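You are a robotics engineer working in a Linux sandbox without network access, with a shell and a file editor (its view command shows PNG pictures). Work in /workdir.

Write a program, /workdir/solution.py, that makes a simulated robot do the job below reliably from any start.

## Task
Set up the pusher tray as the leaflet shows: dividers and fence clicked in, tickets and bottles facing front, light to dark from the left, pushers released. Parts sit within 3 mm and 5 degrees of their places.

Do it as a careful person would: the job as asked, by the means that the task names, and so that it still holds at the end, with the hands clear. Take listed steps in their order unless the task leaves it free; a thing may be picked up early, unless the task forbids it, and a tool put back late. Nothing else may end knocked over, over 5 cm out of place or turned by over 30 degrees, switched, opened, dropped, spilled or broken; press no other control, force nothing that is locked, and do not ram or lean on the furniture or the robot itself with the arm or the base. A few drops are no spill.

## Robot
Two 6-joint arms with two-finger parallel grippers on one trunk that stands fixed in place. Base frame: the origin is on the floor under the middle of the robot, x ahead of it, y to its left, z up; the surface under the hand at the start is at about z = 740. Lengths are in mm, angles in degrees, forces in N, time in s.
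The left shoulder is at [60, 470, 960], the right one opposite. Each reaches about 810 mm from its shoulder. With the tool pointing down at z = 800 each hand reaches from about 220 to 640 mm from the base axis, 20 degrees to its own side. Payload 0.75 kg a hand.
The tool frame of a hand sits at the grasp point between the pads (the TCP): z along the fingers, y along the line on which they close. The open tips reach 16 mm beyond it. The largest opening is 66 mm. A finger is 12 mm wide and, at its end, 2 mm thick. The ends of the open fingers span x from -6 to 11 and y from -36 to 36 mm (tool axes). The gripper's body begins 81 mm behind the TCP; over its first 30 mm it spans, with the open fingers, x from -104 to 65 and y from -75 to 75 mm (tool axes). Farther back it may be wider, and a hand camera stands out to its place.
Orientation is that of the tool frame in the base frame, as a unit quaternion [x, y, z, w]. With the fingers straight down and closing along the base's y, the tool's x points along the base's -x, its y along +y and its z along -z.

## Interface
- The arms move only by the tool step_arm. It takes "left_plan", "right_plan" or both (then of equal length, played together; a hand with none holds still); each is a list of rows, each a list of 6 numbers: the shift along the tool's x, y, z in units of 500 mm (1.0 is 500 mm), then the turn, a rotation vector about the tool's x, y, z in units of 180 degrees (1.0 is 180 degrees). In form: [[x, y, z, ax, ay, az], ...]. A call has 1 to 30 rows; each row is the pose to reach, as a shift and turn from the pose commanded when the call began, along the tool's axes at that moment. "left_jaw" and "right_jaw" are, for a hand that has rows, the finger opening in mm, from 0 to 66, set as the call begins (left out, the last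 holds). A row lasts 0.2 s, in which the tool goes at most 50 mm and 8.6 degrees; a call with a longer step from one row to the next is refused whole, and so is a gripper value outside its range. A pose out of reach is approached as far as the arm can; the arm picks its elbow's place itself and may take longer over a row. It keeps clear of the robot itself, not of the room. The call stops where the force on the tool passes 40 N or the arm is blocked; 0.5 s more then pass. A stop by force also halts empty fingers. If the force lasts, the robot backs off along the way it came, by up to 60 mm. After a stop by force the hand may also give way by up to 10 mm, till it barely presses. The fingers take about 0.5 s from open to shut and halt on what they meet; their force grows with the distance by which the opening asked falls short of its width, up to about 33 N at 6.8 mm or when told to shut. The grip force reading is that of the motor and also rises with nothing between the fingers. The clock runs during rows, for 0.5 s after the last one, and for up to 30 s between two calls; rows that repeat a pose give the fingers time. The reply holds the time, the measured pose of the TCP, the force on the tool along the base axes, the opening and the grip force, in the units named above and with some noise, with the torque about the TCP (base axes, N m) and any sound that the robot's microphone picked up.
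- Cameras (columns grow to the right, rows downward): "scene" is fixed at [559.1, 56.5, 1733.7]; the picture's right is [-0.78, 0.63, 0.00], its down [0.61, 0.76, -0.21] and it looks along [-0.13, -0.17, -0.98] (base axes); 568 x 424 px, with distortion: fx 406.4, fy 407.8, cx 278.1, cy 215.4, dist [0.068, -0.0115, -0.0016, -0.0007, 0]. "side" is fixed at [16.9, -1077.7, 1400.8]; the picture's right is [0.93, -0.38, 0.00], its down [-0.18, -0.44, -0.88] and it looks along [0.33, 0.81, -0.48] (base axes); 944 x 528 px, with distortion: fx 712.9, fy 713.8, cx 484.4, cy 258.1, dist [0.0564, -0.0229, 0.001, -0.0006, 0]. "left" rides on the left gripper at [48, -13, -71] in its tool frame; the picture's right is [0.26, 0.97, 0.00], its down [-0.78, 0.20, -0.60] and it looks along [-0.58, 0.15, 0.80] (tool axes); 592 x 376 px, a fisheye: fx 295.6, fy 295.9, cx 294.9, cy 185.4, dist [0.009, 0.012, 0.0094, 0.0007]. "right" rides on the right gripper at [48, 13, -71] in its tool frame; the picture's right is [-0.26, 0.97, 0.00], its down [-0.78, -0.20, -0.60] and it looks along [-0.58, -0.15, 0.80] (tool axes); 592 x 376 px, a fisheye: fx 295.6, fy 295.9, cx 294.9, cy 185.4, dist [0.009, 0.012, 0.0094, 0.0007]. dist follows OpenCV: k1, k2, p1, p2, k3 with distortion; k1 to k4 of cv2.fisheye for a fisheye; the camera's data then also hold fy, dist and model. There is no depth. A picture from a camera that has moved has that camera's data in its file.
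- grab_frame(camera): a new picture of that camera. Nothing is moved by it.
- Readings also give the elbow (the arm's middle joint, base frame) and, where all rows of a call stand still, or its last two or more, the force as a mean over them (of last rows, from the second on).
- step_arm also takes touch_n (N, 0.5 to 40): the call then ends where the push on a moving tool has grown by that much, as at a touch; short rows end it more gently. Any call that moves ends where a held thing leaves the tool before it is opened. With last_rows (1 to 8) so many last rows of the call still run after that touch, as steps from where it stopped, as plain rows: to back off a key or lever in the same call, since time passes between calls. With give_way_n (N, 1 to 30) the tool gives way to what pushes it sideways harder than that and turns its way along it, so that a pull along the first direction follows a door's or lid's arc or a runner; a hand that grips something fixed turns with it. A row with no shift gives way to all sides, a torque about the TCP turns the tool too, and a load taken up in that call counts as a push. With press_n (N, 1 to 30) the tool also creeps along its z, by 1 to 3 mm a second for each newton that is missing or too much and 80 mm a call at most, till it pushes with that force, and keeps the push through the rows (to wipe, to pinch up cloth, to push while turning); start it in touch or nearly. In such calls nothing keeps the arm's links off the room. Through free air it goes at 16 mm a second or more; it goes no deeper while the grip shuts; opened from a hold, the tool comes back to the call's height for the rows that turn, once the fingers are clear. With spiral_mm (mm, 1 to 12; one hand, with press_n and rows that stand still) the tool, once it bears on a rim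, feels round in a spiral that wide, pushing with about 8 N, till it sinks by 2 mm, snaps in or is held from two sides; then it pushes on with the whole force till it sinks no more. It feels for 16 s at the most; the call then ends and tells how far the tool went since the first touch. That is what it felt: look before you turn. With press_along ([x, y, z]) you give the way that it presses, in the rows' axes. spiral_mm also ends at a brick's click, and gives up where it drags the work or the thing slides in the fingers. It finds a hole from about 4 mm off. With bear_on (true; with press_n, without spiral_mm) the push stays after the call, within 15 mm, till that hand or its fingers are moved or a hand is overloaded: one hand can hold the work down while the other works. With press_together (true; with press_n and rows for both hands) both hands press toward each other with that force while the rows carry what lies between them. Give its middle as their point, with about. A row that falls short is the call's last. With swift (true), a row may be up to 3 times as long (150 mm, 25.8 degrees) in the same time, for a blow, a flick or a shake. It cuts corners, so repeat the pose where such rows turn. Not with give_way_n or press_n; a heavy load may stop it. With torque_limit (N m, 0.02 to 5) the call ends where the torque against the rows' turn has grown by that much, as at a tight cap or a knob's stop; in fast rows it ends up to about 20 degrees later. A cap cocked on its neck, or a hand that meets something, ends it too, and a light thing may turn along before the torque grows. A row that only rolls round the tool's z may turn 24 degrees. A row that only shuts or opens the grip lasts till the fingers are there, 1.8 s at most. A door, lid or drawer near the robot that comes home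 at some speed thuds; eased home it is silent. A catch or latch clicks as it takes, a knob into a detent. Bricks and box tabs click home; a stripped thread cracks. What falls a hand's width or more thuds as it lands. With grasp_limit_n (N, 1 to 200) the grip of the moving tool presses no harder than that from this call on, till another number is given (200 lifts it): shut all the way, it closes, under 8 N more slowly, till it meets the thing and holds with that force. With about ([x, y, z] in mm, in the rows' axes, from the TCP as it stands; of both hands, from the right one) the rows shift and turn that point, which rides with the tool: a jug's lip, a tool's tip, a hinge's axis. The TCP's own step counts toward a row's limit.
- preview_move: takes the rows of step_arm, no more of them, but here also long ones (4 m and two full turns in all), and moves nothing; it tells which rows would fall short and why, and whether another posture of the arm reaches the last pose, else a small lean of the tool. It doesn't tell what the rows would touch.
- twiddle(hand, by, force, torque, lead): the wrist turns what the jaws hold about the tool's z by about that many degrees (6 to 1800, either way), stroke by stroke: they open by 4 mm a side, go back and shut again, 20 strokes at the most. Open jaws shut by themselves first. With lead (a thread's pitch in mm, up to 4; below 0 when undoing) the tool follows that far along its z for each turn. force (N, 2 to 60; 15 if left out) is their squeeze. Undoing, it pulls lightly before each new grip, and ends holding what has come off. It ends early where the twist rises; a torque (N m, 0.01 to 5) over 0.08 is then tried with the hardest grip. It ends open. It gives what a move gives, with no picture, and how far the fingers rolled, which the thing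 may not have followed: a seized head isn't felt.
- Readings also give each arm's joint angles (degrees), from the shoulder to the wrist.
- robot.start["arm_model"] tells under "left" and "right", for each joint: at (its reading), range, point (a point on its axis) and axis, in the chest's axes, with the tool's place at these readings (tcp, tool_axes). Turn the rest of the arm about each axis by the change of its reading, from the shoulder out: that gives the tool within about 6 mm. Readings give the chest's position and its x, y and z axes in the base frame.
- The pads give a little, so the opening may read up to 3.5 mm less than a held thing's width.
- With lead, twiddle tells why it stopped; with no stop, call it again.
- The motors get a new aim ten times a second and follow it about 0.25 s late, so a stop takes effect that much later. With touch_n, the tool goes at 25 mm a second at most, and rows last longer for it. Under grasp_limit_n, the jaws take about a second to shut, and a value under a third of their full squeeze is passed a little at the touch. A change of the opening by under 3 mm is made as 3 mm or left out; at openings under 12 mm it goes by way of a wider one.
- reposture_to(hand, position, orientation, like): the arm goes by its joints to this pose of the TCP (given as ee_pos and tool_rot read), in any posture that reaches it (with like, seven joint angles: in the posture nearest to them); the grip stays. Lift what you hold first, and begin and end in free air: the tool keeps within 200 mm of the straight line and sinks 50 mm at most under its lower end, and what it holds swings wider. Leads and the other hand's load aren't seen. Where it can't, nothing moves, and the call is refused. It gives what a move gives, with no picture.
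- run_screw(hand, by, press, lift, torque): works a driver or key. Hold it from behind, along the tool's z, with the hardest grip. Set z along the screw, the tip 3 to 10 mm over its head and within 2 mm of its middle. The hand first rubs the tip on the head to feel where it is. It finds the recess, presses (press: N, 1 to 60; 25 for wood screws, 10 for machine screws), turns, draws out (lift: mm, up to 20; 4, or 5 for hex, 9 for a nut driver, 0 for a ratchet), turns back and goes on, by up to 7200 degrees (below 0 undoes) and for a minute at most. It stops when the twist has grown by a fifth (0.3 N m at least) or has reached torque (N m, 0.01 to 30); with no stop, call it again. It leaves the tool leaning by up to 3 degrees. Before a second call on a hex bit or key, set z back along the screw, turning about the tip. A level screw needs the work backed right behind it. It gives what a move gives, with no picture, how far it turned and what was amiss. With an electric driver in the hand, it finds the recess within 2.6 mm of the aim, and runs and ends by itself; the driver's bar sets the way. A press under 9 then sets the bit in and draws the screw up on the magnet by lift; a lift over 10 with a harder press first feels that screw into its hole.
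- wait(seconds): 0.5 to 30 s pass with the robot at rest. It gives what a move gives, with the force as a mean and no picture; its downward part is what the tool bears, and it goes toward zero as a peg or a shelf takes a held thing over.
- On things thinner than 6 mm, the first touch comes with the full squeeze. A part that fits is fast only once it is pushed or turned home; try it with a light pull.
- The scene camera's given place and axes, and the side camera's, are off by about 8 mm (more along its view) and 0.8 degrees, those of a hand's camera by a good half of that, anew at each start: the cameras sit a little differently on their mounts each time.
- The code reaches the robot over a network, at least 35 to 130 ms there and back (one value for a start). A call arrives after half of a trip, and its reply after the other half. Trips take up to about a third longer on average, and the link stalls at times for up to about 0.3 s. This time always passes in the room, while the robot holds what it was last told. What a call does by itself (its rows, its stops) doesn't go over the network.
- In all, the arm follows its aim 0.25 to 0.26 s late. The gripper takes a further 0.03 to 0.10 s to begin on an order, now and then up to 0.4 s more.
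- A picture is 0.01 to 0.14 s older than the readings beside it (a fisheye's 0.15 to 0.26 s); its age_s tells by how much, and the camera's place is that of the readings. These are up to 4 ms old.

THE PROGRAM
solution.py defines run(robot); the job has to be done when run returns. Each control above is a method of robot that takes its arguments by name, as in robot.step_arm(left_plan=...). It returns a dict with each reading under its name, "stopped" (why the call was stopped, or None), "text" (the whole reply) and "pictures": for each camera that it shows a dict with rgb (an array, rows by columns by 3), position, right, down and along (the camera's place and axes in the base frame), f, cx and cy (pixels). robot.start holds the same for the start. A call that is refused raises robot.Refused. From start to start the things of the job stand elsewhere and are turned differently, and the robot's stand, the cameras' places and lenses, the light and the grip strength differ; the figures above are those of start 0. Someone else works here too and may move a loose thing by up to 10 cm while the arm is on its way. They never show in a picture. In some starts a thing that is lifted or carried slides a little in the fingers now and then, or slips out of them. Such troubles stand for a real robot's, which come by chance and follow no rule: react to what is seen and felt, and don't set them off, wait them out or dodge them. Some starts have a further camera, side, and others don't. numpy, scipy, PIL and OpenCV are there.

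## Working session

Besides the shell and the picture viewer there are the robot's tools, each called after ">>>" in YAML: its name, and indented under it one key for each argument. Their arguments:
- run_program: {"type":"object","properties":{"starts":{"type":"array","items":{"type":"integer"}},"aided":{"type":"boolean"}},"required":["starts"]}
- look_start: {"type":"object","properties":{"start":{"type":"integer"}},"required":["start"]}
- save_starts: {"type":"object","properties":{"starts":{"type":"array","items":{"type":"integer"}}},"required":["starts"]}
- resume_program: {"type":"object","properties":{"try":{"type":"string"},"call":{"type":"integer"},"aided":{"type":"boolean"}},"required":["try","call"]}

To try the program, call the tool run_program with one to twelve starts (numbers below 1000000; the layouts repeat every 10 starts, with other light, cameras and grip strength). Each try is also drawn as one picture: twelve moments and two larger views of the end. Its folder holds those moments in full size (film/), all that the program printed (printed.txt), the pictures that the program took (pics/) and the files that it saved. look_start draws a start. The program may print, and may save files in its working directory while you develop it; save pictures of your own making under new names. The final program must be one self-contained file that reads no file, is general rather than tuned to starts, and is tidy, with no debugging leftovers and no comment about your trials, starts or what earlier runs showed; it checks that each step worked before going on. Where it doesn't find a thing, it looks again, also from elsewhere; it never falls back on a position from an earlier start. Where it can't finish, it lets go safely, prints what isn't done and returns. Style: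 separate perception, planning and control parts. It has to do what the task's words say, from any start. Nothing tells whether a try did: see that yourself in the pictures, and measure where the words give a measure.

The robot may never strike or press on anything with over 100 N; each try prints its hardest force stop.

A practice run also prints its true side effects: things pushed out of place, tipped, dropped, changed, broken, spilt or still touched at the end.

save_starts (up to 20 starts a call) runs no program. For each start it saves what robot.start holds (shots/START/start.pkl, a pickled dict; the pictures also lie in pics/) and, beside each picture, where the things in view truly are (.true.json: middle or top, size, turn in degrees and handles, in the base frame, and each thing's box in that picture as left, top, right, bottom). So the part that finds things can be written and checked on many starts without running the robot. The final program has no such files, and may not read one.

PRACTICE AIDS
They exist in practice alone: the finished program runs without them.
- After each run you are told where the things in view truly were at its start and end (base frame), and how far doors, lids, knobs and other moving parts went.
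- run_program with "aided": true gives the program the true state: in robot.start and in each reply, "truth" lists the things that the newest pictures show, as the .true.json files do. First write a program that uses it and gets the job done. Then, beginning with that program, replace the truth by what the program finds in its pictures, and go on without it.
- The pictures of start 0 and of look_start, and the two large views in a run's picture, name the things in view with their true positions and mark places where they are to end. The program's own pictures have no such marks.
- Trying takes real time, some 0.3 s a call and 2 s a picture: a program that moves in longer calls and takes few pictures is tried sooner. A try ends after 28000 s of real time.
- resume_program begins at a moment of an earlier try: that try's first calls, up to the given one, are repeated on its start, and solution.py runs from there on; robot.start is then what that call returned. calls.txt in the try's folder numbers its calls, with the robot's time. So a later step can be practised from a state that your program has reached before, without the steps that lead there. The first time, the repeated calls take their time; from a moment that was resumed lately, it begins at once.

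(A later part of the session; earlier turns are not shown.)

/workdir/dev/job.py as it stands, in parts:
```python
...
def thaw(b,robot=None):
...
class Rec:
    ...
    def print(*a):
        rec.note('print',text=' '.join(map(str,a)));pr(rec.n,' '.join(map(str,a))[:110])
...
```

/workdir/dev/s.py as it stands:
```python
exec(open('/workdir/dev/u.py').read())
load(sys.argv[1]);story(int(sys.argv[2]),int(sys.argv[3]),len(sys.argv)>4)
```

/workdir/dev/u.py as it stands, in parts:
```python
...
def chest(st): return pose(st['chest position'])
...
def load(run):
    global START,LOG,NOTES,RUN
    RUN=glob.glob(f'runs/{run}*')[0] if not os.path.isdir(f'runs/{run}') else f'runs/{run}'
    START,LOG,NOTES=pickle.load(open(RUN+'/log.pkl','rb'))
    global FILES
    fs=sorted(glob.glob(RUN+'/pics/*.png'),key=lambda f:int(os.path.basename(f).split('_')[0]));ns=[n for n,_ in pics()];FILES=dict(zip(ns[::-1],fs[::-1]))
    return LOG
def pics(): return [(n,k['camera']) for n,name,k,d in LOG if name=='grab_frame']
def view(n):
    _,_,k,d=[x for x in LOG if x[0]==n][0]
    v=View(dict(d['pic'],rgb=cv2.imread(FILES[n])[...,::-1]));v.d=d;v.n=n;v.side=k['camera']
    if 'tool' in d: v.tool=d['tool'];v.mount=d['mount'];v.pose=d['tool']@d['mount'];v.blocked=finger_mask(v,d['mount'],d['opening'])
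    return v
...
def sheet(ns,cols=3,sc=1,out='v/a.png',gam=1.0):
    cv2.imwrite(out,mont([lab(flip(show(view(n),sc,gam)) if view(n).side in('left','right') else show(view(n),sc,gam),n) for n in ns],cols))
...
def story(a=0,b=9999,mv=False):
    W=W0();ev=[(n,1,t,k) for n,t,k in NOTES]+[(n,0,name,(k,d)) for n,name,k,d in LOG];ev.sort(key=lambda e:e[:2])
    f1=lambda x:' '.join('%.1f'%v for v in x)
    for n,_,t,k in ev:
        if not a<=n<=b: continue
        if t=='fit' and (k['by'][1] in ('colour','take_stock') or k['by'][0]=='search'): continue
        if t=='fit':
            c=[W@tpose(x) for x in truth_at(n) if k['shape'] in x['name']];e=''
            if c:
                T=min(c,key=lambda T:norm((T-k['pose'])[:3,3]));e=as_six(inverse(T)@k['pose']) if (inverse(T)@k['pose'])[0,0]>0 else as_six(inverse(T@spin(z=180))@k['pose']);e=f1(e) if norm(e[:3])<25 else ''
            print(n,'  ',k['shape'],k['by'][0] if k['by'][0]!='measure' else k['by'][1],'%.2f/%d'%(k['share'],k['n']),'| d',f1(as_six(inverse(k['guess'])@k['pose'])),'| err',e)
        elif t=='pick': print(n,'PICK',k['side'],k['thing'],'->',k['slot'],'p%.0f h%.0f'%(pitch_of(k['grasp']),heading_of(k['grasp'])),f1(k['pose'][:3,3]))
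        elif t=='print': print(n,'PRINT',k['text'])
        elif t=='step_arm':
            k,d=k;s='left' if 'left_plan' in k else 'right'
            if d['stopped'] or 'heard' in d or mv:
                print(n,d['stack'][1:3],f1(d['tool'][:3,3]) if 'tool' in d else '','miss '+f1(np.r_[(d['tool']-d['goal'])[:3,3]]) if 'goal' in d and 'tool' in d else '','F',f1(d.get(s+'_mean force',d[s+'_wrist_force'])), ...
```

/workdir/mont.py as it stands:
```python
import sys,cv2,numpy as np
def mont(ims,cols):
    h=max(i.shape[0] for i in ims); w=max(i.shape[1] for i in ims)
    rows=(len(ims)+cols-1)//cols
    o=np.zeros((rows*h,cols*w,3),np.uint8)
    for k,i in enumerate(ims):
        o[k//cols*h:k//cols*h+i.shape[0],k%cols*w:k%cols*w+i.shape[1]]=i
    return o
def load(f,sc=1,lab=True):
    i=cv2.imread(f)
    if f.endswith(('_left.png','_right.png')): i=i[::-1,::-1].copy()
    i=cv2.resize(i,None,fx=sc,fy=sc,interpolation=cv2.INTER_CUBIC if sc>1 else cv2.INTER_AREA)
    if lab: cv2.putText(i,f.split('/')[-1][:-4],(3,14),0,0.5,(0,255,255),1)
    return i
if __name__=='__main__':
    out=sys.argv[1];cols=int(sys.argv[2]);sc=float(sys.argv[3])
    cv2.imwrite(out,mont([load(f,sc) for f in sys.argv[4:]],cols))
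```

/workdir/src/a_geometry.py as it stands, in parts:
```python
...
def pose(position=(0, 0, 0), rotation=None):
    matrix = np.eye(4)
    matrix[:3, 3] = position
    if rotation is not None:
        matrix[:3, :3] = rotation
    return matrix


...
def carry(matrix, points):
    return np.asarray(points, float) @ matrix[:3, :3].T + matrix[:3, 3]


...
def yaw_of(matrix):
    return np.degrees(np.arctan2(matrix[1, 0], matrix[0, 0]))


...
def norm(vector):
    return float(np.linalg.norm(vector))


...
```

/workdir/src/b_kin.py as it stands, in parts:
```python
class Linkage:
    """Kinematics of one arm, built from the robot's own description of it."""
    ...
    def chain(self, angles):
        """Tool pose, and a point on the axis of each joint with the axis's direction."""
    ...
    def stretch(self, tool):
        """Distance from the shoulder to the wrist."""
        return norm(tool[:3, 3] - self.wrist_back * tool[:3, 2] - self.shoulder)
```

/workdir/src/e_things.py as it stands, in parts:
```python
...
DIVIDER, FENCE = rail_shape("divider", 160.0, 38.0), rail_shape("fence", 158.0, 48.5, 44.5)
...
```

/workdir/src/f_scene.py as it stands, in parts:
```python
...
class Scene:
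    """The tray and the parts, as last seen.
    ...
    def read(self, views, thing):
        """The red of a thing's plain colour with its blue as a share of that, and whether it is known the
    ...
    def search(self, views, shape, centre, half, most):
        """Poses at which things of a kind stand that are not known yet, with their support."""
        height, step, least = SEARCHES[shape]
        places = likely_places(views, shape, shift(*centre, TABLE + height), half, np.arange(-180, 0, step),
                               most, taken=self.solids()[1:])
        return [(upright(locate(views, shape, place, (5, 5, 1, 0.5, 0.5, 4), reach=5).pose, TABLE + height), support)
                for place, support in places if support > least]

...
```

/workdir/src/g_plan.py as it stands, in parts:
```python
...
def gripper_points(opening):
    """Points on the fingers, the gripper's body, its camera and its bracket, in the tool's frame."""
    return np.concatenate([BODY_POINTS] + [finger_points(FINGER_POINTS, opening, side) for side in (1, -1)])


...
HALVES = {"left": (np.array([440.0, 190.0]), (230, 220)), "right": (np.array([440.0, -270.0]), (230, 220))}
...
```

```bash
cd /workdir && python3 - <<'X'
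exec(open('dev/u.py').read())
load('015_start59');rows=np.load('v/rows.npy')
K=Linkage(START['arm_model']['right'],chest(START));print(K.points,K.wrist_back)
out=[]
for r in rows[(rows[:,0]==1)&(rows[:,7]>135)]:
    T,p,a=K.chain(r[5:11]);B=carry(T,gripper_points(66))
    out.append((r[1],r[7],K.stretch(T),norm((p[4]-p[0])[:2]),np.linalg.norm((B-p[0])[:,:2],axis=1).min(),*p[4],*B[np.linalg.norm((B-p[0])[:,:2],axis=1).argmin()]))
out=np.array(out);print(out[out[:,0]==1].round());o=out[out[:,0]==0];print(o[np.argsort(o[:,4])[:10]].round());print(o[np.argsort(o[:,3])[:10]].round())
X
```

```text
[[  60.  -470.2  912.2]
 [  60.  -470.2  960.2]
 [  95.1 -454.9 1263.7]
 [ 278.4 -375.  1260.7]
 [ 370.  -335.  1259.2]
 [ 368.1 -335.7 1154.5]] 199.73735254078045
[[   1.  158.  173.  170.  136.  123. -312.  991.  166. -384.  902.]
 [   1.  161.  158.  155.   91.  125. -329.  991.  124. -405.  896.]
 [   1.  169.  116.  110.   91.  141. -396.  998.  141. -428.  873.]
 [   1.  166.  134.  127.   88.  179. -515. 1002.  144. -445.  909.]
 [   1.  161.  156.  153.   86.  152. -349.  993.  134. -426.  901.]
 [   1.  161.  160.   67.   27.  111. -426. 1106.   87. -474.  996.]
 [   1.  162.  155.  150.   88.  138. -342.  999.  133. -421.  906.]
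 [   1.  152.  201.  106.   32.  158. -512. 1131.   90. -459. 1035.]
 [   1.  157.  178.   77.   17.  123. -515. 1120.   74. -480. 1000.]
 [   1.  167.  129.  121.   89.  175. -507. 1006.  142. -436.  912.]]
[[   0.  156.  184.  123.   70.  123. -364. 1097.  122. -436.  999.]
 [   0.  162.  152.  148.   82.  154. -356.  995.  133. -433.  903.]
 [   0.  163.  147.  143.   87.  142. -353.  996.  138. -432.  903.]
 [   0.  162.  154.  150.   88.  138. -343.  999.  133. -421.  906.]
 [   0.  163.  147.  129.   90.  182. -514. 1030.  146. -445.  936.]
 [   0.  158.  171.  156.   91.  140. -336. 1031.  134. -416.  940.]
 [   0.  164.  145.  124.   92.  179. -505. 1035.  145. -435.  941.]
 [   0.  155.  188.  161.   95.  141. -331. 1058.  134. -412.  967.]
 [   0.  150.  213.  150.  103.  191. -544. 1111.  163. -476. 1014.]
 [   0.  141.  256.  170.  111.  228. -442. 1151.  165. -434. 1039.]]
[[   0.  156.  184.  123.   70.  123. -364. 1097.  122. -436.  999.]
 [   0.  164.  145.  124.   92.  179. -505. 1035.  145. -435.  941.]
 [   0.  163.  147.  129.   90.  182. -514. 1030.  146. -445.  936.]
 [   0.  163.  147.  143.   87.  142. -353.  996.  138. -432.  903.]
 [   0.  162.  152.  148.   82.  154. -356.  995.  133. -433.  903.]
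 [   0.  162.  154.  150.   88.  138. -343.  999.  133. -421.  906.]
 [   0.  150.  213.  150.  103.  191. -544. 1111.  163. -476. 1014.]
 [   0.  158.  171.  156.   91.  140. -336. 1031.  134. -416.  940.]
 [   0.  158.  176.  157.  142.  205. -411. 1039.  183. -400.  913.]
 [   0.  155.  188.  161.   95.  141. -331. 1058.  134. -412.  967.]]
```

```bash
cd /workdir && python3 dev/s.py 015_start50 60 175 m | cut -c1-170 | head -120
```

```text
60 ['follow', 'move'] 490.6 190.7 1021.4 miss 0.6 0.7 1.4 F -11.2 6.3 -4.2 w 66.0  
62 ['follow', 'move'] 359.8 320.8 999.3 miss -0.2 0.8 -0.7 F 6.8 -4.0 1.3 w 66.0  
64 ['follow', 'move'] 330.8 400.0 1060.3 miss 0.8 -0.0 0.3 F 0.7 -0.2 -3.9 w 66.0  
65 ['follow', 'move'] 201.4 -300.8 949.1 miss 1.4 -0.8 -0.9 F 1.2 -0.0 3.6 w 66.0  
67 ['follow', 'move'] 290.9 -300.3 1019.9 miss 0.9 -0.3 -0.1 F -5.8 -2.2 -2.8 w 66.0  
69 ['follow', 'move'] 389.9 -299.9 1039.8 miss -0.1 0.1 -0.2 F -8.5 -2.7 -4.0 w 66.0  
71 ['follow', 'move'] 489.1 -299.0 1021.3 miss -0.9 1.0 1.3 F -10.7 -3.5 -3.7 w 66.0  
73 ['follow', 'move'] 360.2 -428.9 1002.3 miss 0.2 1.1 2.3 F 7.6 1.8 1.9 w 66.0  
74    ticket read 0.86/49 | d -0.4 0.7 0.1 0.0 -0.0 -0.1 | err -1.2 -0.1 0.1 0.0 -0.0 -0.4
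74    ticket read 0.82/49 | d 0.5 -0.4 -0.1 0.0 0.0 -0.0 | err -0.2 -1.2 -0.1 0.0 0.0 -0.3
74    ticket read 0.81/37 | d -0.2 0.3 -0.0 -0.0 -0.0 0.2 | err -0.9 -0.4 -0.0 -0.0 -0.0 -0.1
74    ticket read 0.00/0 | d 0.0 0.0 0.0 0.0 0.0 0.0 | err -0.8 -0.8 0.0 0.0 0.0 -0.3
74    ticket read 1.00/37 | d 0.2 -0.2 0.0 0.0 0.0 0.1 | err -0.5 -1.0 0.0 0.0 0.0 -0.2
74    ticket read 0.00/0 | d 0.0 0.0 0.0 0.0 0.0 0.0 | err -0.8 -0.8 0.0 0.0 0.0 -0.3
74    ticket read 0.00/0 | d 0.0 0.0 0.0 0.0 0.0 0.0 | err -0.8 -0.8 0.0 0.0 0.0 -0.3
74    ticket read 0.00/0 | d 0.0 0.0 0.0 0.0 0.0 0.0 | err -0.8 -0.8 0.0 0.0 0.0 -0.3
74    ticket read 0.00/0 | d 0.0 0.0 0.0 0.0 0.0 0.0 | err -0.8 -0.8 0.0 0.0 0.0 -0.3
74    ticket read 0.68/37 | d -0.0 -1.2 0.2 0.0 0.0 0.1 | err -0.8 -2.0 0.2 0.0 0.0 -0.2
74    ticket read 1.00/49 | d -0.4 1.1 0.2 -0.0 -0.0 0.3 | err -1.0 0.7 0.2 -0.0 -0.0 -0.5
74    ticket read 0.88/49 | d -0.1 -0.3 -0.0 -0.0 -0.0 0.2 | err -0.7 -0.8 -0.0 -0.0 -0.0 -0.6
74    ticket read 0.94/18 | d 0.9 0.2 -0.0 -0.0 0.0 0.0 | err 0.3 -0.3 -0.0 -0.0 0.0 -0.8
74    ticket read 0.00/0 | d 0.0 0.0 0.0 0.0 0.0 0.0 | err -0.6 -0.4 0.0 0.0 0.0 -0.8
74    ticket read 0.97/37 | d 0.1 -0.2 0.0 0.0 0.0 0.2 | err -0.4 -0.6 0.0 0.0 0.0 -0.6
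74    ticket read 0.00/0 | d 0.0 0.0 0.0 0.0 0.0 0.0 | err -0.6 -0.4 0.0 0.0 0.0 -0.8
74    ticket read 0.00/0 | d 0.0 0.0 0.0 0.0 0.0 0.0 | err -0.6 -0.4 0.0 0.0 0.0 -0.8
74    ticket read 0.00/0 | d 0.0 0.0 0.0 0.0 0.0 0.0 | err -0.6 -0.4 0.0 0.0 0.0 -0.8
74    ticket read 0.00/0 | d 0.0 0.0 0.0 0.0 0.0 0.0 | err -0.6 -0.4 0.0 0.0 0.0 -0.8
74    ticket read 0.95/37 | d -0.1 -1.3 0.3 0.0 0.0 0.0 | err -0.7 -1.8 0.3 0.0 0.0 -0.8
74    ticket read 1.00/22 | d -0.0 1.1 0.2 -0.0 0.0 -0.1 | err 0.0 0.1 0.2 -0.0 0.0 0.4
74    ticket read 0.98/49 | d 0.1 0.3 -0.0 0.0 0.0 -0.1 | err 0.1 -0.7 -0.0 0.0 0.0 0.4
74    ticket read 0.00/0 | d 0.0 0.0 0.0 0.0 0.0 0.0 | err 0.1 -1.0 0.0 0.0 0.0 0.5
74    ticket read 0.00/0 | d 0.0 0.0 0.0 0.0 0.0 0.0 | err 0.1 -1.0 0.0 0.0 0.0 0.5
74    ticket read 1.00/37 | d 0.4 -0.4 0.1 0.0 0.0 -0.1 | err 0.4 -1.4 0.1 0.0 0.0 0.4
74    ticket read 0.00/0 | d 0.0 0.0 0.0 0.0 0.0 0.0 | err 0.1 -1.0 0.0 0.0 0.0 0.5
74    ticket read 0.00/0 | d 0.0 0.0 0.0 0.0 0.0 0.0 | err 0.1 -1.0 0.0 0.0 0.0 0.5
74    ticket read 0.00/0 | d 0.0 0.0 0.0 0.0 0.0 0.0 | err 0.1 -1.0 0.0 0.0 0.0 0.5
74    ticket read 0.00/0 | d 0.0 0.0 0.0 0.0 0.0 0.0 | err 0.1 -1.0 0.0 0.0 0.0 0.5
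74    ticket read 1.00/37 | d -0.2 -1.1 0.3 0.0 0.0 0.1 | err -0.1 -2.2 0.3 0.0 0.0 0.6
74    bottle read 0.00/0 | d 0.0 0.0 0.0 0.0 0.0 -0.0 | err 0.3 0.0 0.0 0.0 0.0 -0.3
74    bottle read 0.00/0 | d 0.0 0.0 0.0 0.0 0.0 -0.0 | err 0.3 0.0 0.0 0.0 0.0 -0.3
74    bottle read 0.00/0 | d 0.0 0.0 0.0 0.0 0.0 -0.0 | err 0.3 0.0 0.0 0.0 0.0 -0.3
74    bottle read 0.00/0 | d 0.0 0.0 0.0 0.0 0.0 -0.0 | err 0.3 0.0 0.0 0.0 0.0 -0.3
74    bottle read 0.72/69 | d -0.6 -0.4 0.2 0.0 -0.0 0.1 | err -0.3 -0.4 0.2 0.0 -0.0 -0.1
74    bottle read 0.99/94 | d 1.3 -0.8 0.4 0.0 0.0 -0.2 | err 1.6 -0.8 0.4 0.0 0.0 -0.5
74    bottle read 0.82/111 | d 1.2 -0.5 0.0 0.0 -0.0 -0.1 | err 1.5 -0.5 0.0 0.0 -0.0 -0.3
74    bottle read 0.80/112 | d -0.1 0.4 -0.3 0.1 -0.1 -0.0 | err 0.2 0.4 -0.3 0.1 -0.1 -0.3
74    bottle read 0.79/112 | d 0.4 0.2 -0.2 0.1 -0.1 0.1 | err 0.7 0.2 -0.2 0.1 -0.1 -0.2
74    bottle read 0.86/36 | d 0.6 0.4 0.1 -0.0 -0.0 0.1 | err 0.9 0.4 0.1 -0.0 -0.0 -0.2
74    bottle read 0.00/0 | d 0.0 0.0 0.0 0.0 0.0 0.0 | err 1.0 -0.6 0.0 0.0 0.0 -0.5
74    bottle read 0.00/0 | d 0.0 0.0 0.0 0.0 0.0 0.0 | err 1.0 -0.6 0.0 0.0 0.0 -0.5
74    bottle read 0.00/4 | d 0.0 0.0 0.0 0.0 0.0 0.0 | err 1.0 -0.6 0.0 0.0 0.0 -0.5
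74    bottle read 0.00/0 | d 0.0 0.0 0.0 0.0 0.0 0.0 | err 1.0 -0.6 0.0 0.0 0.0 -0.5
74    bottle read 1.00/107 | d -0.4 -1.6 0.5 0.0 -0.0 0.3 | err 0.6 -2.3 0.5 0.0 -0.0 -0.2
74    bottle read 0.94/83 | d 1.0 -0.2 0.0 -0.0 0.0 0.1 | err 2.0 -0.9 0.0 -0.0 0.0 -0.5
74    bottle read 0.79/112 | d 0.4 -0.2 -0.1 0.0 0.0 0.0 | err 1.4 -0.8 -0.1 0.0 0.0 -0.5
74    bottle read 0.84/113 | d -0.9 -0.1 -0.2 0.0 0.0 0.2 | err 0.1 -0.8 -0.2 0.0 0.0 -0.3
74    bottle read 0.75/112 | d 0.1 0.2 -0.1 0.0 -0.0 0.0 | err 1.2 -0.5 -0.1 0.0 -0.0 -0.5
74    bottle read 0.86/104 | d 0.0 0.2 -0.2 0.0 -0.0 -0.1 | err 1.1 -0.5 -0.2 0.0 -0.0 -0.6
74    bottle read 0.00/0 | d 0.0 0.0 0.0 0.0 0.0 0.0 | err 0.7 -1.1 0.0 0.0 0.0 1.1
74    bottle read 0.00/0 | d 0.0 0.0 0.0 0.0 0.0 0.0 | err 0.7 -1.1 0.0 0.0 0.0 1.1
74    bottle read 0.00/0 | d 0.0 0.0 0.0 0.0 0.0 0.0 | err 0.7 -1.1 0.0 0.0 0.0 1.1
74    bottle read 0.00/0 | d 0.0 0.0 0.0 0.0 0.0 0.0 | err 0.7 -1.1 0.0 0.0 0.0 1.1
74    bottle read 0.65/107 | d -1.2 -0.6 0.5 0.0 -0.1 -0.1 | err -0.5 -1.7 0.5 0.0 -0.1 1.0
74    bottle read 0.99/88 | d 0.9 -1.1 -0.0 -0.0 0.0 -0.0 | err 1.6 -2.1 -0.0 -0.0 0.0 1.1
74    bottle read 1.00/107 | d 0.3 -0.3 -0.2 -0.0 -0.0 0.0 | err 1.0 -1.3 -0.2 -0.0 -0.0 1.2
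74    bottle read 0.86/104 | d -0.5 0.8 -0.2 -0.0 0.0 0.0 | err 0.1 -0.3 -0.2 -0.0 0.0 1.1
74    bottle read 0.78/77 | d -0.2 0.8 -0.1 -0.0 0.1 -0.4 | err 0.5 -0.3 -0.1 -0.0 0.1 0.7
74    bottle read 0.92/111 | d 0.1 0.2 -0.3 0.0 0.0 -0.1 | err 0.8 -0.9 -0.3 0.0 0.0 1.0
74    bottle read 0.00/0 | d 0.0 0.0 0.0 0.0 0.0 -0.0 | err 0.9 -0.4 0.0 0.0 0.0 0.1
74    bottle read 0.70/33 | d -0.4 0.0 -0.0 0.0 -0.0 0.0 | err 0.5 -0.4 -0.0 0.0 -0.0 0.1
74    bottle read 1.00/41 | d 0.2 0.3 -0.1 -0.0 -0.0 -0.0 | err 1.0 -0.1 -0.1 -0.0 -0.0 0.1
74    bottle read 0.00/0 | d 0.0 0.0 0.0 0.0 0.0 -0.0 | err 0.9 -0.4 0.0 0.0 0.0 0.1
74    bottle read 0.85/114 | d -1.2 -1.2 0.6 0.0 0.0 0.2 | err -0.3 -1.6 0.6 0.0 0.0 0.3
74    bottle read 1.00/80 | d 0.7 -0.3 -0.1 0.1 0.0 0.2 | err 1.6 -0.7 -0.1 0.1 0.0 0.3
74    bottle read 0.76/70 | d 0.3 -0.2 -0.1 0.1 -0.0 0.0 | err 1.2 -0.7 -0.1 0.1 -0.0 0.1
74    bottle read 0.50/111 | d -0.3 -0.0 -0.1 -0.0 -0.0 -0.2 | err 0.5 -0.5 -0.1 -0.0 -0.0 -0.1
74    bottle read 0.00/0 | d 0.0 0.0 0.0 0.0 0.0 -0.0 | err 0.9 -0.4 0.0 0.0 0.0 0.1
74    bottle read 0.54/81 | d 0.0 -0.0 -0.1 0.0 -0.0 -0.2 | err 0.9 -0.4 -0.1 0.0 -0.0 -0.1
74    bottle read 0.00/0 | d 0.0 0.0 0.0 0.0 0.0 -0.0 | err 0.7 -1.8 0.0 0.0 0.0 0.5
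74    bottle read 0.00/0 | d 0.0 0.0 0.0 0.0 0.0 -0.0 | err 0.7 -1.8 0.0 0.0 0.0 0.5
74    bottle read 0.00/0 | d 0.0 0.0 0.0 0.0 0.0 -0.0 | err 0.7 -1.8 0.0 0.0 0.0 0.5
74    bottle read 0.00/0 | d 0.0 0.0 0.0 0.0 0.0 -0.0 | err 0.7 -1.8 0.0 0.0 0.0 0.5
74    bottle read 0.92/38 | d -1.3 -0.5 0.2 0.0 -0.1 0.0 | err -0.7 -2.3 0.2 0.0 -0.1 0.5
74    bottle read 0.96/113 | d 0.7 -0.1 0.1 -0.0 -0.0 0.0 | err 1.4 -1.9 0.1 -0.0 -0.0 0.5
74    bottle read 0.96/112 | d 0.1 0.2 -0.1 0.1 0.0 -0.2 | err 0.7 -1.6 -0.1 0.1 0.0 0.3
74    bottle read 0.83/110 | d -1.6 0.1 -0.1 -0.0 0.1 0.1 | err -0.9 -1.7 -0.1 -0.0 0.1 0.6
74    bottle read 0.00/0 | d 0.0 0.0 0.0 0.0 0.0 -0.0 | err 0.7 -1.8 0.0 0.0 0.0 0.5
74    bottle read 0.63/99 | d 0.1 0.5 -0.0 0.0 -0.0 0.0 | err 0.8 -1.3 -0.0 0.0 -0.0 0.5
74    bottle read 0.00/0 | d 0.0 0.0 0.0 0.0 0.0 0.0 | err 0.7 -0.9 0.0 0.0 0.0 0.7
74    bottle read 0.00/0 | d 0.0 0.0 0.0 0.0 0.0 0.0 | err 0.7 -0.9 0.0 0.0 0.0 0.7
74    bottle read 0.00/0 | d 0.0 0.0 0.0 0.0 0.0 0.0 | err 0.7 -0.9 0.0 0.0 0.0 0.7
74    bottle read 0.91/77 | d -0.2 0.3 -0.2 -0.0 0.0 0.1 | err 0.5 -0.6 -0.2 -0.0 0.0 0.8
74    bottle read 0.96/105 | d -0.1 -1.0 0.3 0.0 -0.0 0.4 | err 0.6 -1.8 0.3 0.0 -0.0 1.1
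74    bottle read 0.62/113 | d 1.4 0.2 0.3 -0.1 -0.0 0.1 | err 2.1 -0.7 0.3 -0.1 -0.0 0.8
74    bottle read 0.60/78 | d 1.0 1.0 0.2 -0.0 -0.0 -0.0 | err 1.7 0.1 0.2 -0.0 -0.0 0.7
74    bottle read 0.09/33 | d -0.1 0.2 -0.0 -0.0 -0.0 -0.0 | err 0.6 -0.7 -0.0 -0.0 -0.0 0.7
74    bottle read 0.78/106 | d -0.2 0.9 -0.2 0.0 -0.1 -0.2 | err 0.5 0.1 -0.2 0.0 -0.1 0.5
74    bottle read 0.90/70 | d 0.6 0.1 0.1 -0.0 -0.0 -0.1 | err 1.4 -0.7 0.1 -0.0 -0.0 0.6
74    bottle read 0.00/0 | d 0.0 0.0 0.0 0.0 0.0 -0.0 | err 0.3 -0.7 0.0 0.0 0.0 -1.2
74    bottle read 0.00/0 | d 0.0 0.0 0.0 0.0 0.0 -0.0 | err 0.3 -0.7 0.0 0.0 0.0 -1.2
74    bottle read 0.00/0 | d 0.0 0.0 0.0 0.0 0.0 -0.0 | err 0.3 -0.7 0.0 0.0 0.0 -1.2
74    bottle read 0.00/0 | d 0.0 0.0 0.0 0.0 0.0 -0.0 | err 0.3 -0.7 0.0 0.0 0.0 -1.2
74    bottle read 0.85/73 | d -1.3 -0.3 0.3 0.0 -0.0 -0.1 | err -1.0 -1.0 0.3 0.0 -0.0 -1.3
74    bottle read 0.72/88 | d 0.7 -0.6 -0.0 0.1 -0.0 -0.0 | err 1.0 -1.4 -0.0 0.1 -0.0 -1.2
74    bottle read 0.68/112 | d 0.3 -0.3 -0.2 0.1 -0.1 0.1 | err 0.6 -1.0 -0.2 0.1 -0.1 -1.1
74    bottle read 0.56/111 | d -0.5 -0.0 -0.2 -0.0 -0.0 -0.0 | err -0.2 -0.7 -0.2 -0.0 -0.0 -1.2
74    bottle read 0.00/0 | d 0.0 0.0 0.0 0.0 0.0 -0.0 | err 0.3 -0.7 0.0 0.0 0.0 -1.2
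74    bottle read 0.63/106 | d -0.1 0.0 -0.1 0.0 0.0 -0.2 | err 0.3 -0.7 -0.1 0.0 0.0 -1.3
74    bottle read 0.00/0 | d 0.0 0.0 0.0 0.0 0.0 0.0 | err -0.2 -1.9 0.0 0.0 0.0 -0.7
74    bottle read 0.69/32 | d -0.4 0.4 -0.1 -0.0 0.0 0.0 | err -0.5 -1.4 -0.1 -0.0 0.0 -0.7
74    bottle read 1.00/11 | d 0.1 0.4 -0.1 0.0 -0.0 -0.0 | err -0.1 -1.4 -0.1 0.0 -0.0 -0.7
74    bottle read 0.00/0 | d 0.0 0.0 0.0 0.0 0.0 0.0 | err -0.2 -1.9 0.0 0.0 0.0 -0.7
74    bottle read 0.91/105 | d -1.4 -0.5 0.4 -0.0 -0.0 -0.1 | err -1.6 -2.4 0.4 -0.0 -0.0 -0.8
74    bottle read 0.87/68 | d 0.7 -0.3 0.0 0.0 -0.0 0.1 | err 0.5 -2.1 0.0 0.0 -0.0 -0.6
74    bottle read 0.99/102 | d 0.4 -0.1 -0.0 0.0 0.0 -0.0 | err 0.2 -2.0 -0.0 0.0 0.0 -0.7
74    bottle read 0.76/99 | d 0.2 0.6 -0.1 0.0 -0.1 -0.1 | err 0.0 -1.2 -0.1 0.0 -0.1 -0.8
74    bottle read 0.00/0 | d 0.0 0.0 0.0 0.0 0.0 0.0 | err -0.2 -1.9 0.0 0.0 0.0 -0.7
74    bottle read 0.82/82 | d 0.2 0.5 0.1 0.0 0.0 -0.1 | err -0.0 -1.4 0.1 0.0 0.0 -0.8
74    bottle read 0.00/0 | d 0.0 0.0 0.0 0.0 0.0 -0.0 | err 1.5 -1.8 0.0 0.0 0.0 0.5
74    bottle read 0.00/0 | d 0.0 0.0 0.0 0.0 0.0 -0.0 | err 1.5 -1.8 0.0 0.0 0.0 0.5
```

```bash
cd /workdir && sed -i "s/k\['by'\]\[1\] in ('colour','take_stock')/k['by'][1] in ('colour','take_stock','read','is_gone')/" dev/u.py && python3 dev/s.py 015_start50 75 135 m | cut -c1-150 | grep -v "miss -\?[01]\.. -\?[01]\.. -\?[012]\.. F" | head -60
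```

```text
76    divider measure 0.80/97 | d -0.5 0.3 0.1 0.1 0.0 -0.0 | err 
77 ['grip', 'pick'] 366.9 34.3 852.3  F -4.3 -10.3 1.7 w 34.1  
79    divider measure 0.74/163 | d 0.2 0.1 0.3 -0.0 -0.0 -0.1 | err 
81 ['follow', 'move'] 467.1 73.3 779.9  F -2.8 -3.9 3.3 w 16.1  
83 ['grip', 'pick'] 467.0 71.1 776.1  F -8.9 -14.2 3.2 w 1.8  
84 ['follow', 'move'] 468.3 73.7 805.8 miss 1.3 2.5 4.7 F 6.2 10.0 -5.1 w 1.8  
85 ['follow', 'move'] 464.2 64.0 859.3 miss 0.6 -3.2 -6.5 F 2.2 3.6 -5.1 w 1.8  
88    tray measure_tray 0.90/301 | d 0.3 0.9 1.1 0.2 0.1 0.1 | err 0.3 0.9 1.1 0.2 0.1 0.1
93    tray measure_tray 0.85/530 | d 0.7 1.0 0.8 0.3 0.1 0.1 | err 0.7 1.0 0.8 0.3 0.1 0.1
96 ['press', 'lower'] 401.0 -147.8 789.4  F 2.9 1.7 2.2 w 1.8  
97 ['press', 'click_in'] 401.4 -148.0 789.0  F 0.5 -0.1 10.8 w 1.8  
98 ['press', 'click_in'] 401.8 -148.0 788.1  F 3.4 1.6 16.0 w 1.8 snap 
99 ['press', 'let_go'] 401.4 -147.5 787.7  F 3.6 1.6 -3.2 w 1.8  
100 ['grip', 'let_go'] 401.6 -148.3 787.9  F 1.4 0.7 -2.0 w 15.9  
103    tray measure_tray 0.94/344 | d -0.0 0.9 0.6 0.2 0.2 0.1 | err -0.0 0.9 0.6 0.2 0.2 0.1
103 PICK left divider -> divider 1 p20 h-0 389.9 221.5 740.0
106    divider measure 0.63/92 | d 1.1 -0.2 -0.0 0.0 0.0 0.2 | err 
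107 ['grip', 'pick'] 390.9 296.8 850.8  F -5.7 2.2 1.5 w 34.1  
108 ['follow', 'move'] 389.0 217.1 809.3 miss -0.8 -3.3 -0.7 F -5.6 3.2 2.5 w 34.1  
109    divider measure 0.58/150 | d 0.0 0.0 -0.2 0.0 0.1 -0.0 | err 
112 ['grip', 'pick'] 389.2 220.3 775.5  F 0.4 -0.5 3.9 w 1.8  
116    tray measure_tray 0.90/250 | d 0.3 0.3 -0.1 0.1 0.0 -0.1 | err 0.3 0.3 -0.1 0.1 0.0 -0.1
121    tray measure_tray 0.87/418 | d 0.3 0.2 -0.3 0.0 0.1 -0.1 | err 0.3 0.2 -0.3 0.0 0.1 -0.1
122 ['follow', 'move'] 414.8 6.7 800.4 miss 0.5 -2.1 2.9 F -2.5 3.9 2.8 w 1.8  
124 ['press', 'lower'] 414.1 9.3 786.9  F 1.1 -1.8 6.7 w 1.8  
125 ['press', 'let_go'] 414.2 9.1 787.2  F 4.3 -7.8 -2.6 w 1.8  
126 ['grip', 'let_go'] 414.2 9.0 787.2  F 5.4 -8.9 -2.0 w 15.9  
129    tray measure_tray 0.93/261 | d -0.2 0.1 0.2 0.0 0.0 -0.1 | err -0.2 0.1 0.2 0.0 0.0 -0.1
129    divider check_placed 0.60/92 | d -0.0 0.3 -0.3 0.0 0.2 -0.1 | err 
129 PICK right divider -> divider 3 p25 h-0 413.5 8.6 752.0
132    divider measure 0.60/93 | d -0.5 0.5 -0.1 0.1 0.1 -0.1 | err 
133 ['grip', 'pick'] 329.8 4.9 862.6  F -3.8 -10.8 1.1 w 34.1  
134 ['follow', 'move'] 415.6 7.5 820.5 miss 2.5 -1.6 -1.4 F -7.5 -11.7 1.4 w 34.1  
135    divider measure 0.59/153 | d -0.1 0.0 0.1 0.2 0.0 -0.0 | err 
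```

```bash
cd /workdir && python3 dev/s.py 015_start50 135 165 m | cut -c1-130; python3 - <<'X'
exec(open('/workdir/dev/u.py').read())
load('015_start50');print([n for n,c in pics() if 125<n<170])
ns=[n for n,c in pics() if 128<n<160]
sheet([ns[0],ns[2],ns[3],ns[4],ns[5],ns[6]],3,1)
X
```

```text
135    divider measure 0.59/153 | d -0.1 0.0 0.1 0.2 0.0 -0.0 | err 
136 ['follow', 'move'] 413.9 10.0 809.5 miss 1.0 1.0 -0.5 F 1.0 0.5 3.1 w 16.1  
137 ['follow', 'move'] 413.5 10.3 789.2 miss 0.6 1.4 1.2 F 1.6 1.7 3.4 w 16.1  
138 ['grip', 'pick'] 413.6 9.1 788.9  F -3.8 -7.1 4.6 w 1.8  
139 ['follow', 'move'] 414.4 8.5 813.5 miss 0.9 -0.6 -0.4 F 0.3 0.3 -5.4 w 1.8  
140 ['follow', 'move'] 414.5 7.8 864.6 miss 0.0 -0.7 1.1 F 0.2 0.1 -5.6 w 1.8  
141 ['follow', 'move'] 334.3 -98.6 863.9 miss 1.1 -0.1 0.4 F 5.5 8.4 -2.7 w 1.8  
142 ['follow', 'move'] 332.9 -97.5 833.8 miss -0.3 1.0 0.6 F 1.2 1.1 3.0 w 1.8  
143    tray measure_tray 0.92/227 | d 0.7 0.7 0.6 0.2 -0.1 0.1 | err 0.7 0.7 0.6 0.2 -0.1 0.1
144 ['follow', 'move'] 333.6 -98.1 865.2 miss 0.7 -0.6 -0.5 F -0.5 -0.7 -5.6 w 1.8  
145 ['follow', 'move'] 420.7 -96.7 865.1 miss 1.9 -2.0 -0.6 F -6.7 -8.1 -0.2 w 1.8  
146 ['follow', 'move'] 419.2 -94.4 815.7 miss 0.4 0.4 -0.0 F 1.8 0.8 3.0 w 1.8  
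147 ['follow', 'move'] 418.6 -94.2 807.0 miss -0.2 0.6 0.3 F 1.2 1.2 3.2 w 1.8  
148    tray measure_tray 0.74/438 | d 0.4 0.4 0.4 0.2 0.1 -0.2 | err 0.4 0.4 0.4 0.2 0.1 -0.2
149 ['follow', 'move'] 417.6 -95.9 798.6 miss -1.0 -0.8 -0.9 F -0.4 -1.2 3.2 w 1.8  
150 ['follow', 'move'] 418.2 -95.0 790.5 miss -0.3 0.0 -0.0 F -2.8 -4.2 3.2 w 1.8  
151 ['press', 'lower'] 418.2 -95.8 788.7  F 2.6 3.3 4.4 w 1.8  
152 ['press', 'click_in'] 418.3 -96.0 788.7  F -0.4 -1.2 11.1 w 1.8  
153 ['press', 'click_in'] 418.4 -96.0 788.9  F 2.0 1.6 18.6 w 1.8  
154 ['press', 'click_in'] 418.5 -96.1 788.9  F 3.8 2.8 24.8 w 1.8  
155 ['press', 'click_in'] 418.7 -96.5 789.1  F 3.0 1.9 30.0 w 1.8  
155 PRINT retry divider 3
156 ['follow', 'move'] 419.8 -95.5 811.1 miss 1.1 0.9 -0.4 F 0.5 0.8 -6.1 w 1.8  
157 ['follow', 'move'] 417.3 -94.8 806.7 miss -1.3 0.3 0.2 F 1.2 1.6 2.9 w 1.8  
158    tray measure_tray 0.75/418 | d 0.6 0.2 0.1 0.2 0.0 -0.0 | err 0.6 0.2 0.1 0.2 0.0 -0.0
159 ['follow', 'move'] 417.4 -94.3 799.4 miss -1.3 0.9 0.2 F 0.7 1.4 3.4 w 1.8  
160 ['follow', 'move'] 418.5 -95.3 789.4 miss -0.2 -0.1 -0.8 F -0.4 -0.3 3.0 w 1.8  
161 ['press', 'lower'] 418.6 -95.7 788.6  F -0.1 0.1 6.2 w 1.8  
162 ['press', 'click_in'] 418.6 -95.9 788.7  F -0.1 0.5 12.6 w 1.8  
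163 ['press', 'click_in'] 418.9 -95.9 788.7  F 3.7 3.9 19.1 w 1.8  
164 ['press', 'click_in'] 418.9 -96.2 789.0  F 3.2 3.6 26.2 w 1.8  
165 ['press', 'click_in'] 419.0 -96.1 789.2  F 3.0 3.3 31.2 w 1.8  
165 PRINT retry divider 3
[129, 132, 135, 143, 148, 158, 168]Traceback (most recent call last):
  File "<stdin>", line 4, in <module>
IndexError: list index out of range
```

View /workdir/v/a.png

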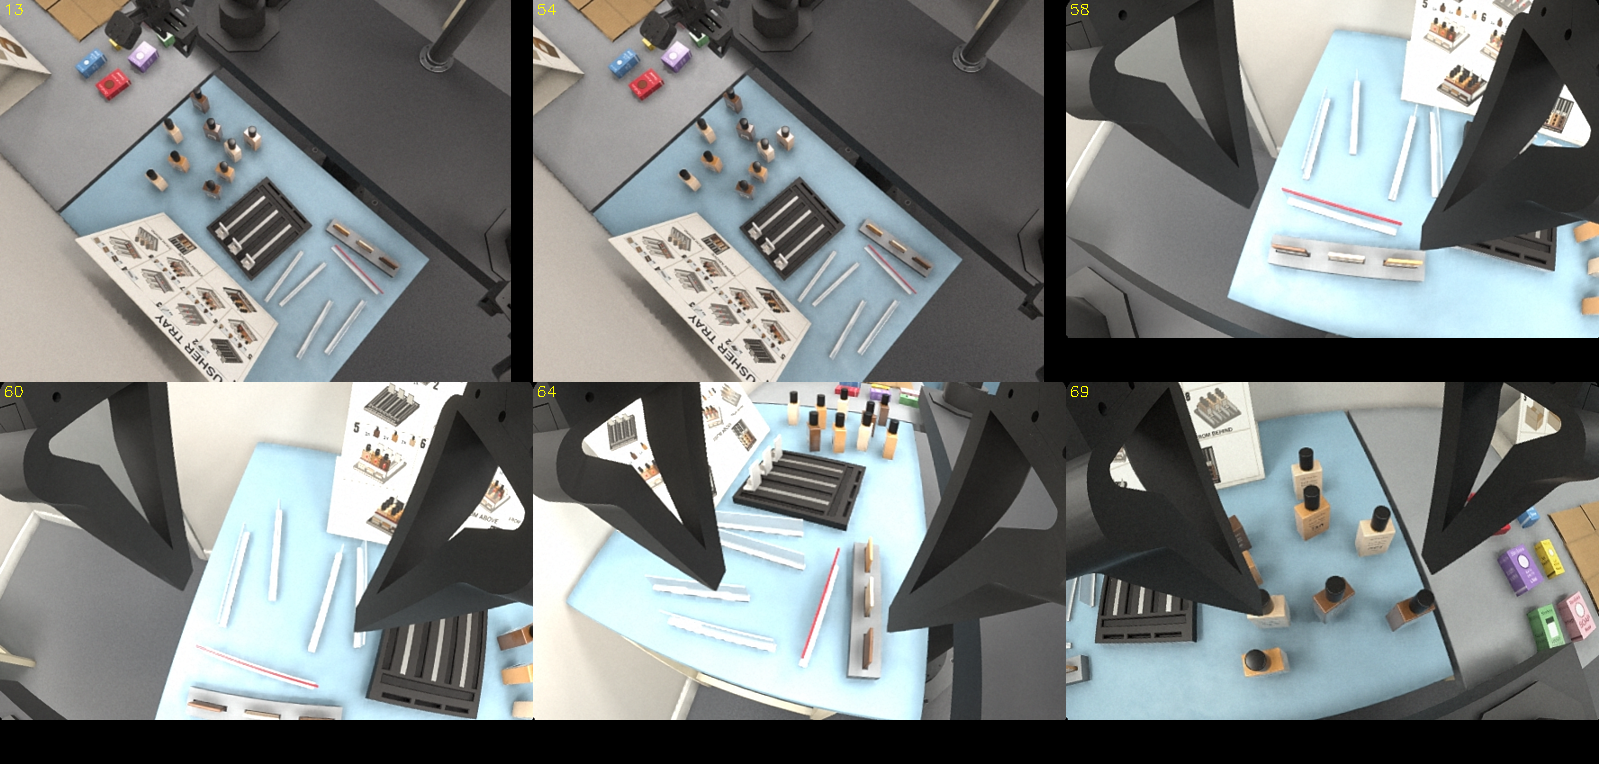

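```bash
cd /workdir && python3 - <<'X'
exec(open('/workdir/dev/u.py').read())
load('015_start50');print([n for n,c in pics() if 125<n<270])
sheet([129,132,143,148,158,168],3,1)
X
python3 dev/s.py 015_start50 165 235 m | grep -E "press|PRINT|PICK" | cut -c1-100 | awk 'NR%1==0' | grep -v "click_in.* [12][0-9]\.. w" | head -40
```

```text
[129, 132, 135, 143, 148, 158, 168, 178, 188, 198, 208, 218, 230, 238, 245, 247, 249, 252, 254, 257, 260, 268]
165 ['press', 'click_in'] 419.0 -96.1 789.2  F 3.0 3.3 31.2 w 1.8  
165 PRINT retry divider 3
171 ['press', 'lower'] 423.7 -93.9 793.5  F -0.3 0.1 6.5 w 1.8  
175 ['press', 'click_in'] 423.5 -95.3 792.0  F 2.2 1.8 31.7 w 1.8  
175 PRINT retry divider 3
181 ['press', 'lower'] 417.0 -95.5 792.2  F 1.7 1.4 5.5 w 1.8  
185 PRINT retry divider 3
191 ['press', 'lower'] 418.8 -95.1 789.9  F 1.4 1.2 4.8 w 1.8  
192 ['press', 'click_in'] 418.7 -95.7 788.2  F -2.4 -3.5 9.9 w 1.8  
195 ['press', 'click_in'] 419.1 -96.1 788.7  F 2.0 1.1 30.6 w 1.8  
195 PRINT retry divider 3
201 ['press', 'lower'] 418.1 -96.3 789.6  F 1.2 2.5 3.8 w 1.8  
205 ['press', 'click_in'] 418.7 -96.5 788.6  F 3.3 3.6 30.2 w 1.8  
205 PRINT retry divider 3
211 ['press', 'lower'] 426.4 -93.8 793.0  F 0.5 1.7 6.2 w 1.8  
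212 ['press', 'click_in'] 425.7 -94.8 791.3  F 0.5 0.3 9.0 w 1.8  
215 ['press', 'click_in'] 426.1 -95.2 791.8  F 0.8 -0.1 30.3 w 1.8  
215 PRINT retry divider 3
221 ['press', 'lower'] 412.0 -95.5 793.0  F 3.0 3.4 5.8 w 1.8  
225 ['press', 'click_in'] 411.6 -96.6 791.2  F 2.5 3.4 31.1 w 1.8  
225 PRINT retry divider 3
226 PRINT Trouble: the divider does not go in
233 ['press', 'set_down'] 414.4 9.0 793.0  F 0.1 1.6 4.9 w 1.8  
234 ['press', 'let_go'] 414.4 8.8 792.9  F 1.5 2.5 -0.7 w 1.8  
```

View /workdir/v/a.png

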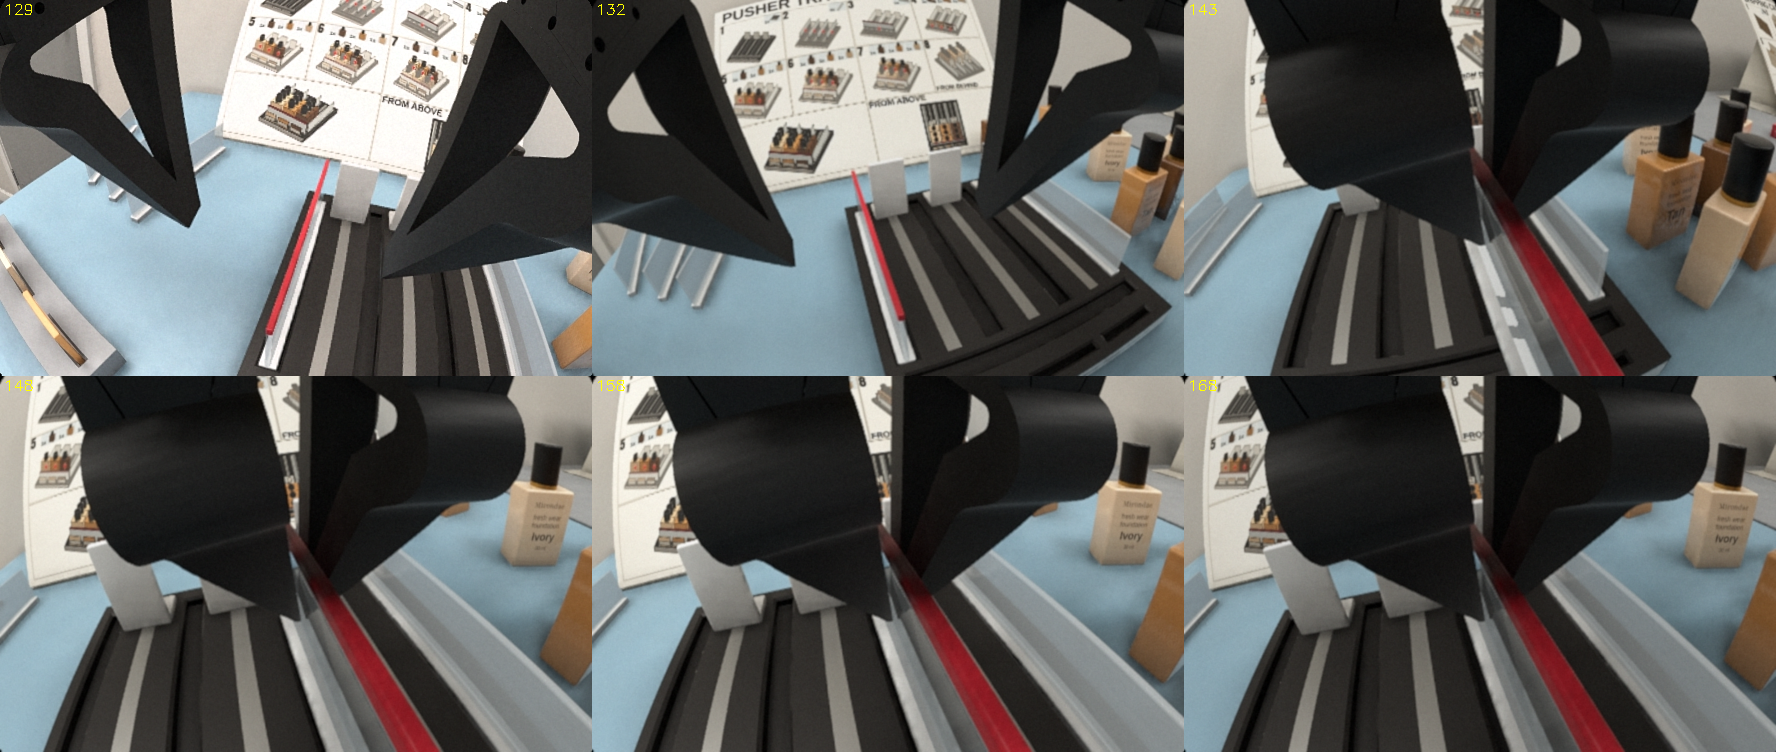

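```bash
cd /workdir && python3 - <<'X'
exec(open('/workdir/dev/u.py').read())
load('015_start50')
j=thaw([x for x in NOTES if x[1].startswith('check divider')][0][2]['state'])
for t in j.scene.things:
    if t.shape in (FENCE,DIVIDER): print(t,t.pose[:3,3],yaw_of(t.pose))
ns=[n for n,c in pics() if 54<n<75];print(ns)
V=[view(n) for n in ns]
S=Scene(j.scene.tray);S.fixtures=j.scene.fixtures[:1]
for sh in (FENCE,DIVIDER):
  for vs,side in((V[:5],'left'),(V[5:],'right')):
    for p,s in S.search(vs,sh,*HALVES[side],2 if sh is FENCE else 6): print(sh.name,side,p[:2,3],round(yaw_of(p)),round(s,2))
sheet(ns[:5],3,1)
X
```

```text
fence [494.09 159.94 740.  ] -3.3788187751609913
divider [508.19 218.3  740.  ] -173.21223029720608
divider [484.85  78.54 740.  ] -159.23092034168783
divider [513.12 288.19 740.  ] -155.97593909240837
divider [389.94 221.46 740.  ] -90.56022746374265
[55, 57, 59, 61, 63, 66, 68, 70, 72, 74]
fence left [494.04 159.94] -3 0.4
fence left [389.59 221.07] -90 0.39
divider left [494.34 159.91] -3 0.41
divider left [508.09 218.26] -173 0.35
divider left [484.7   78.63] -159 0.32
divider left [513.68 288.31] -156 0.3
divider left [390.13 221.27] -90 0.28
```

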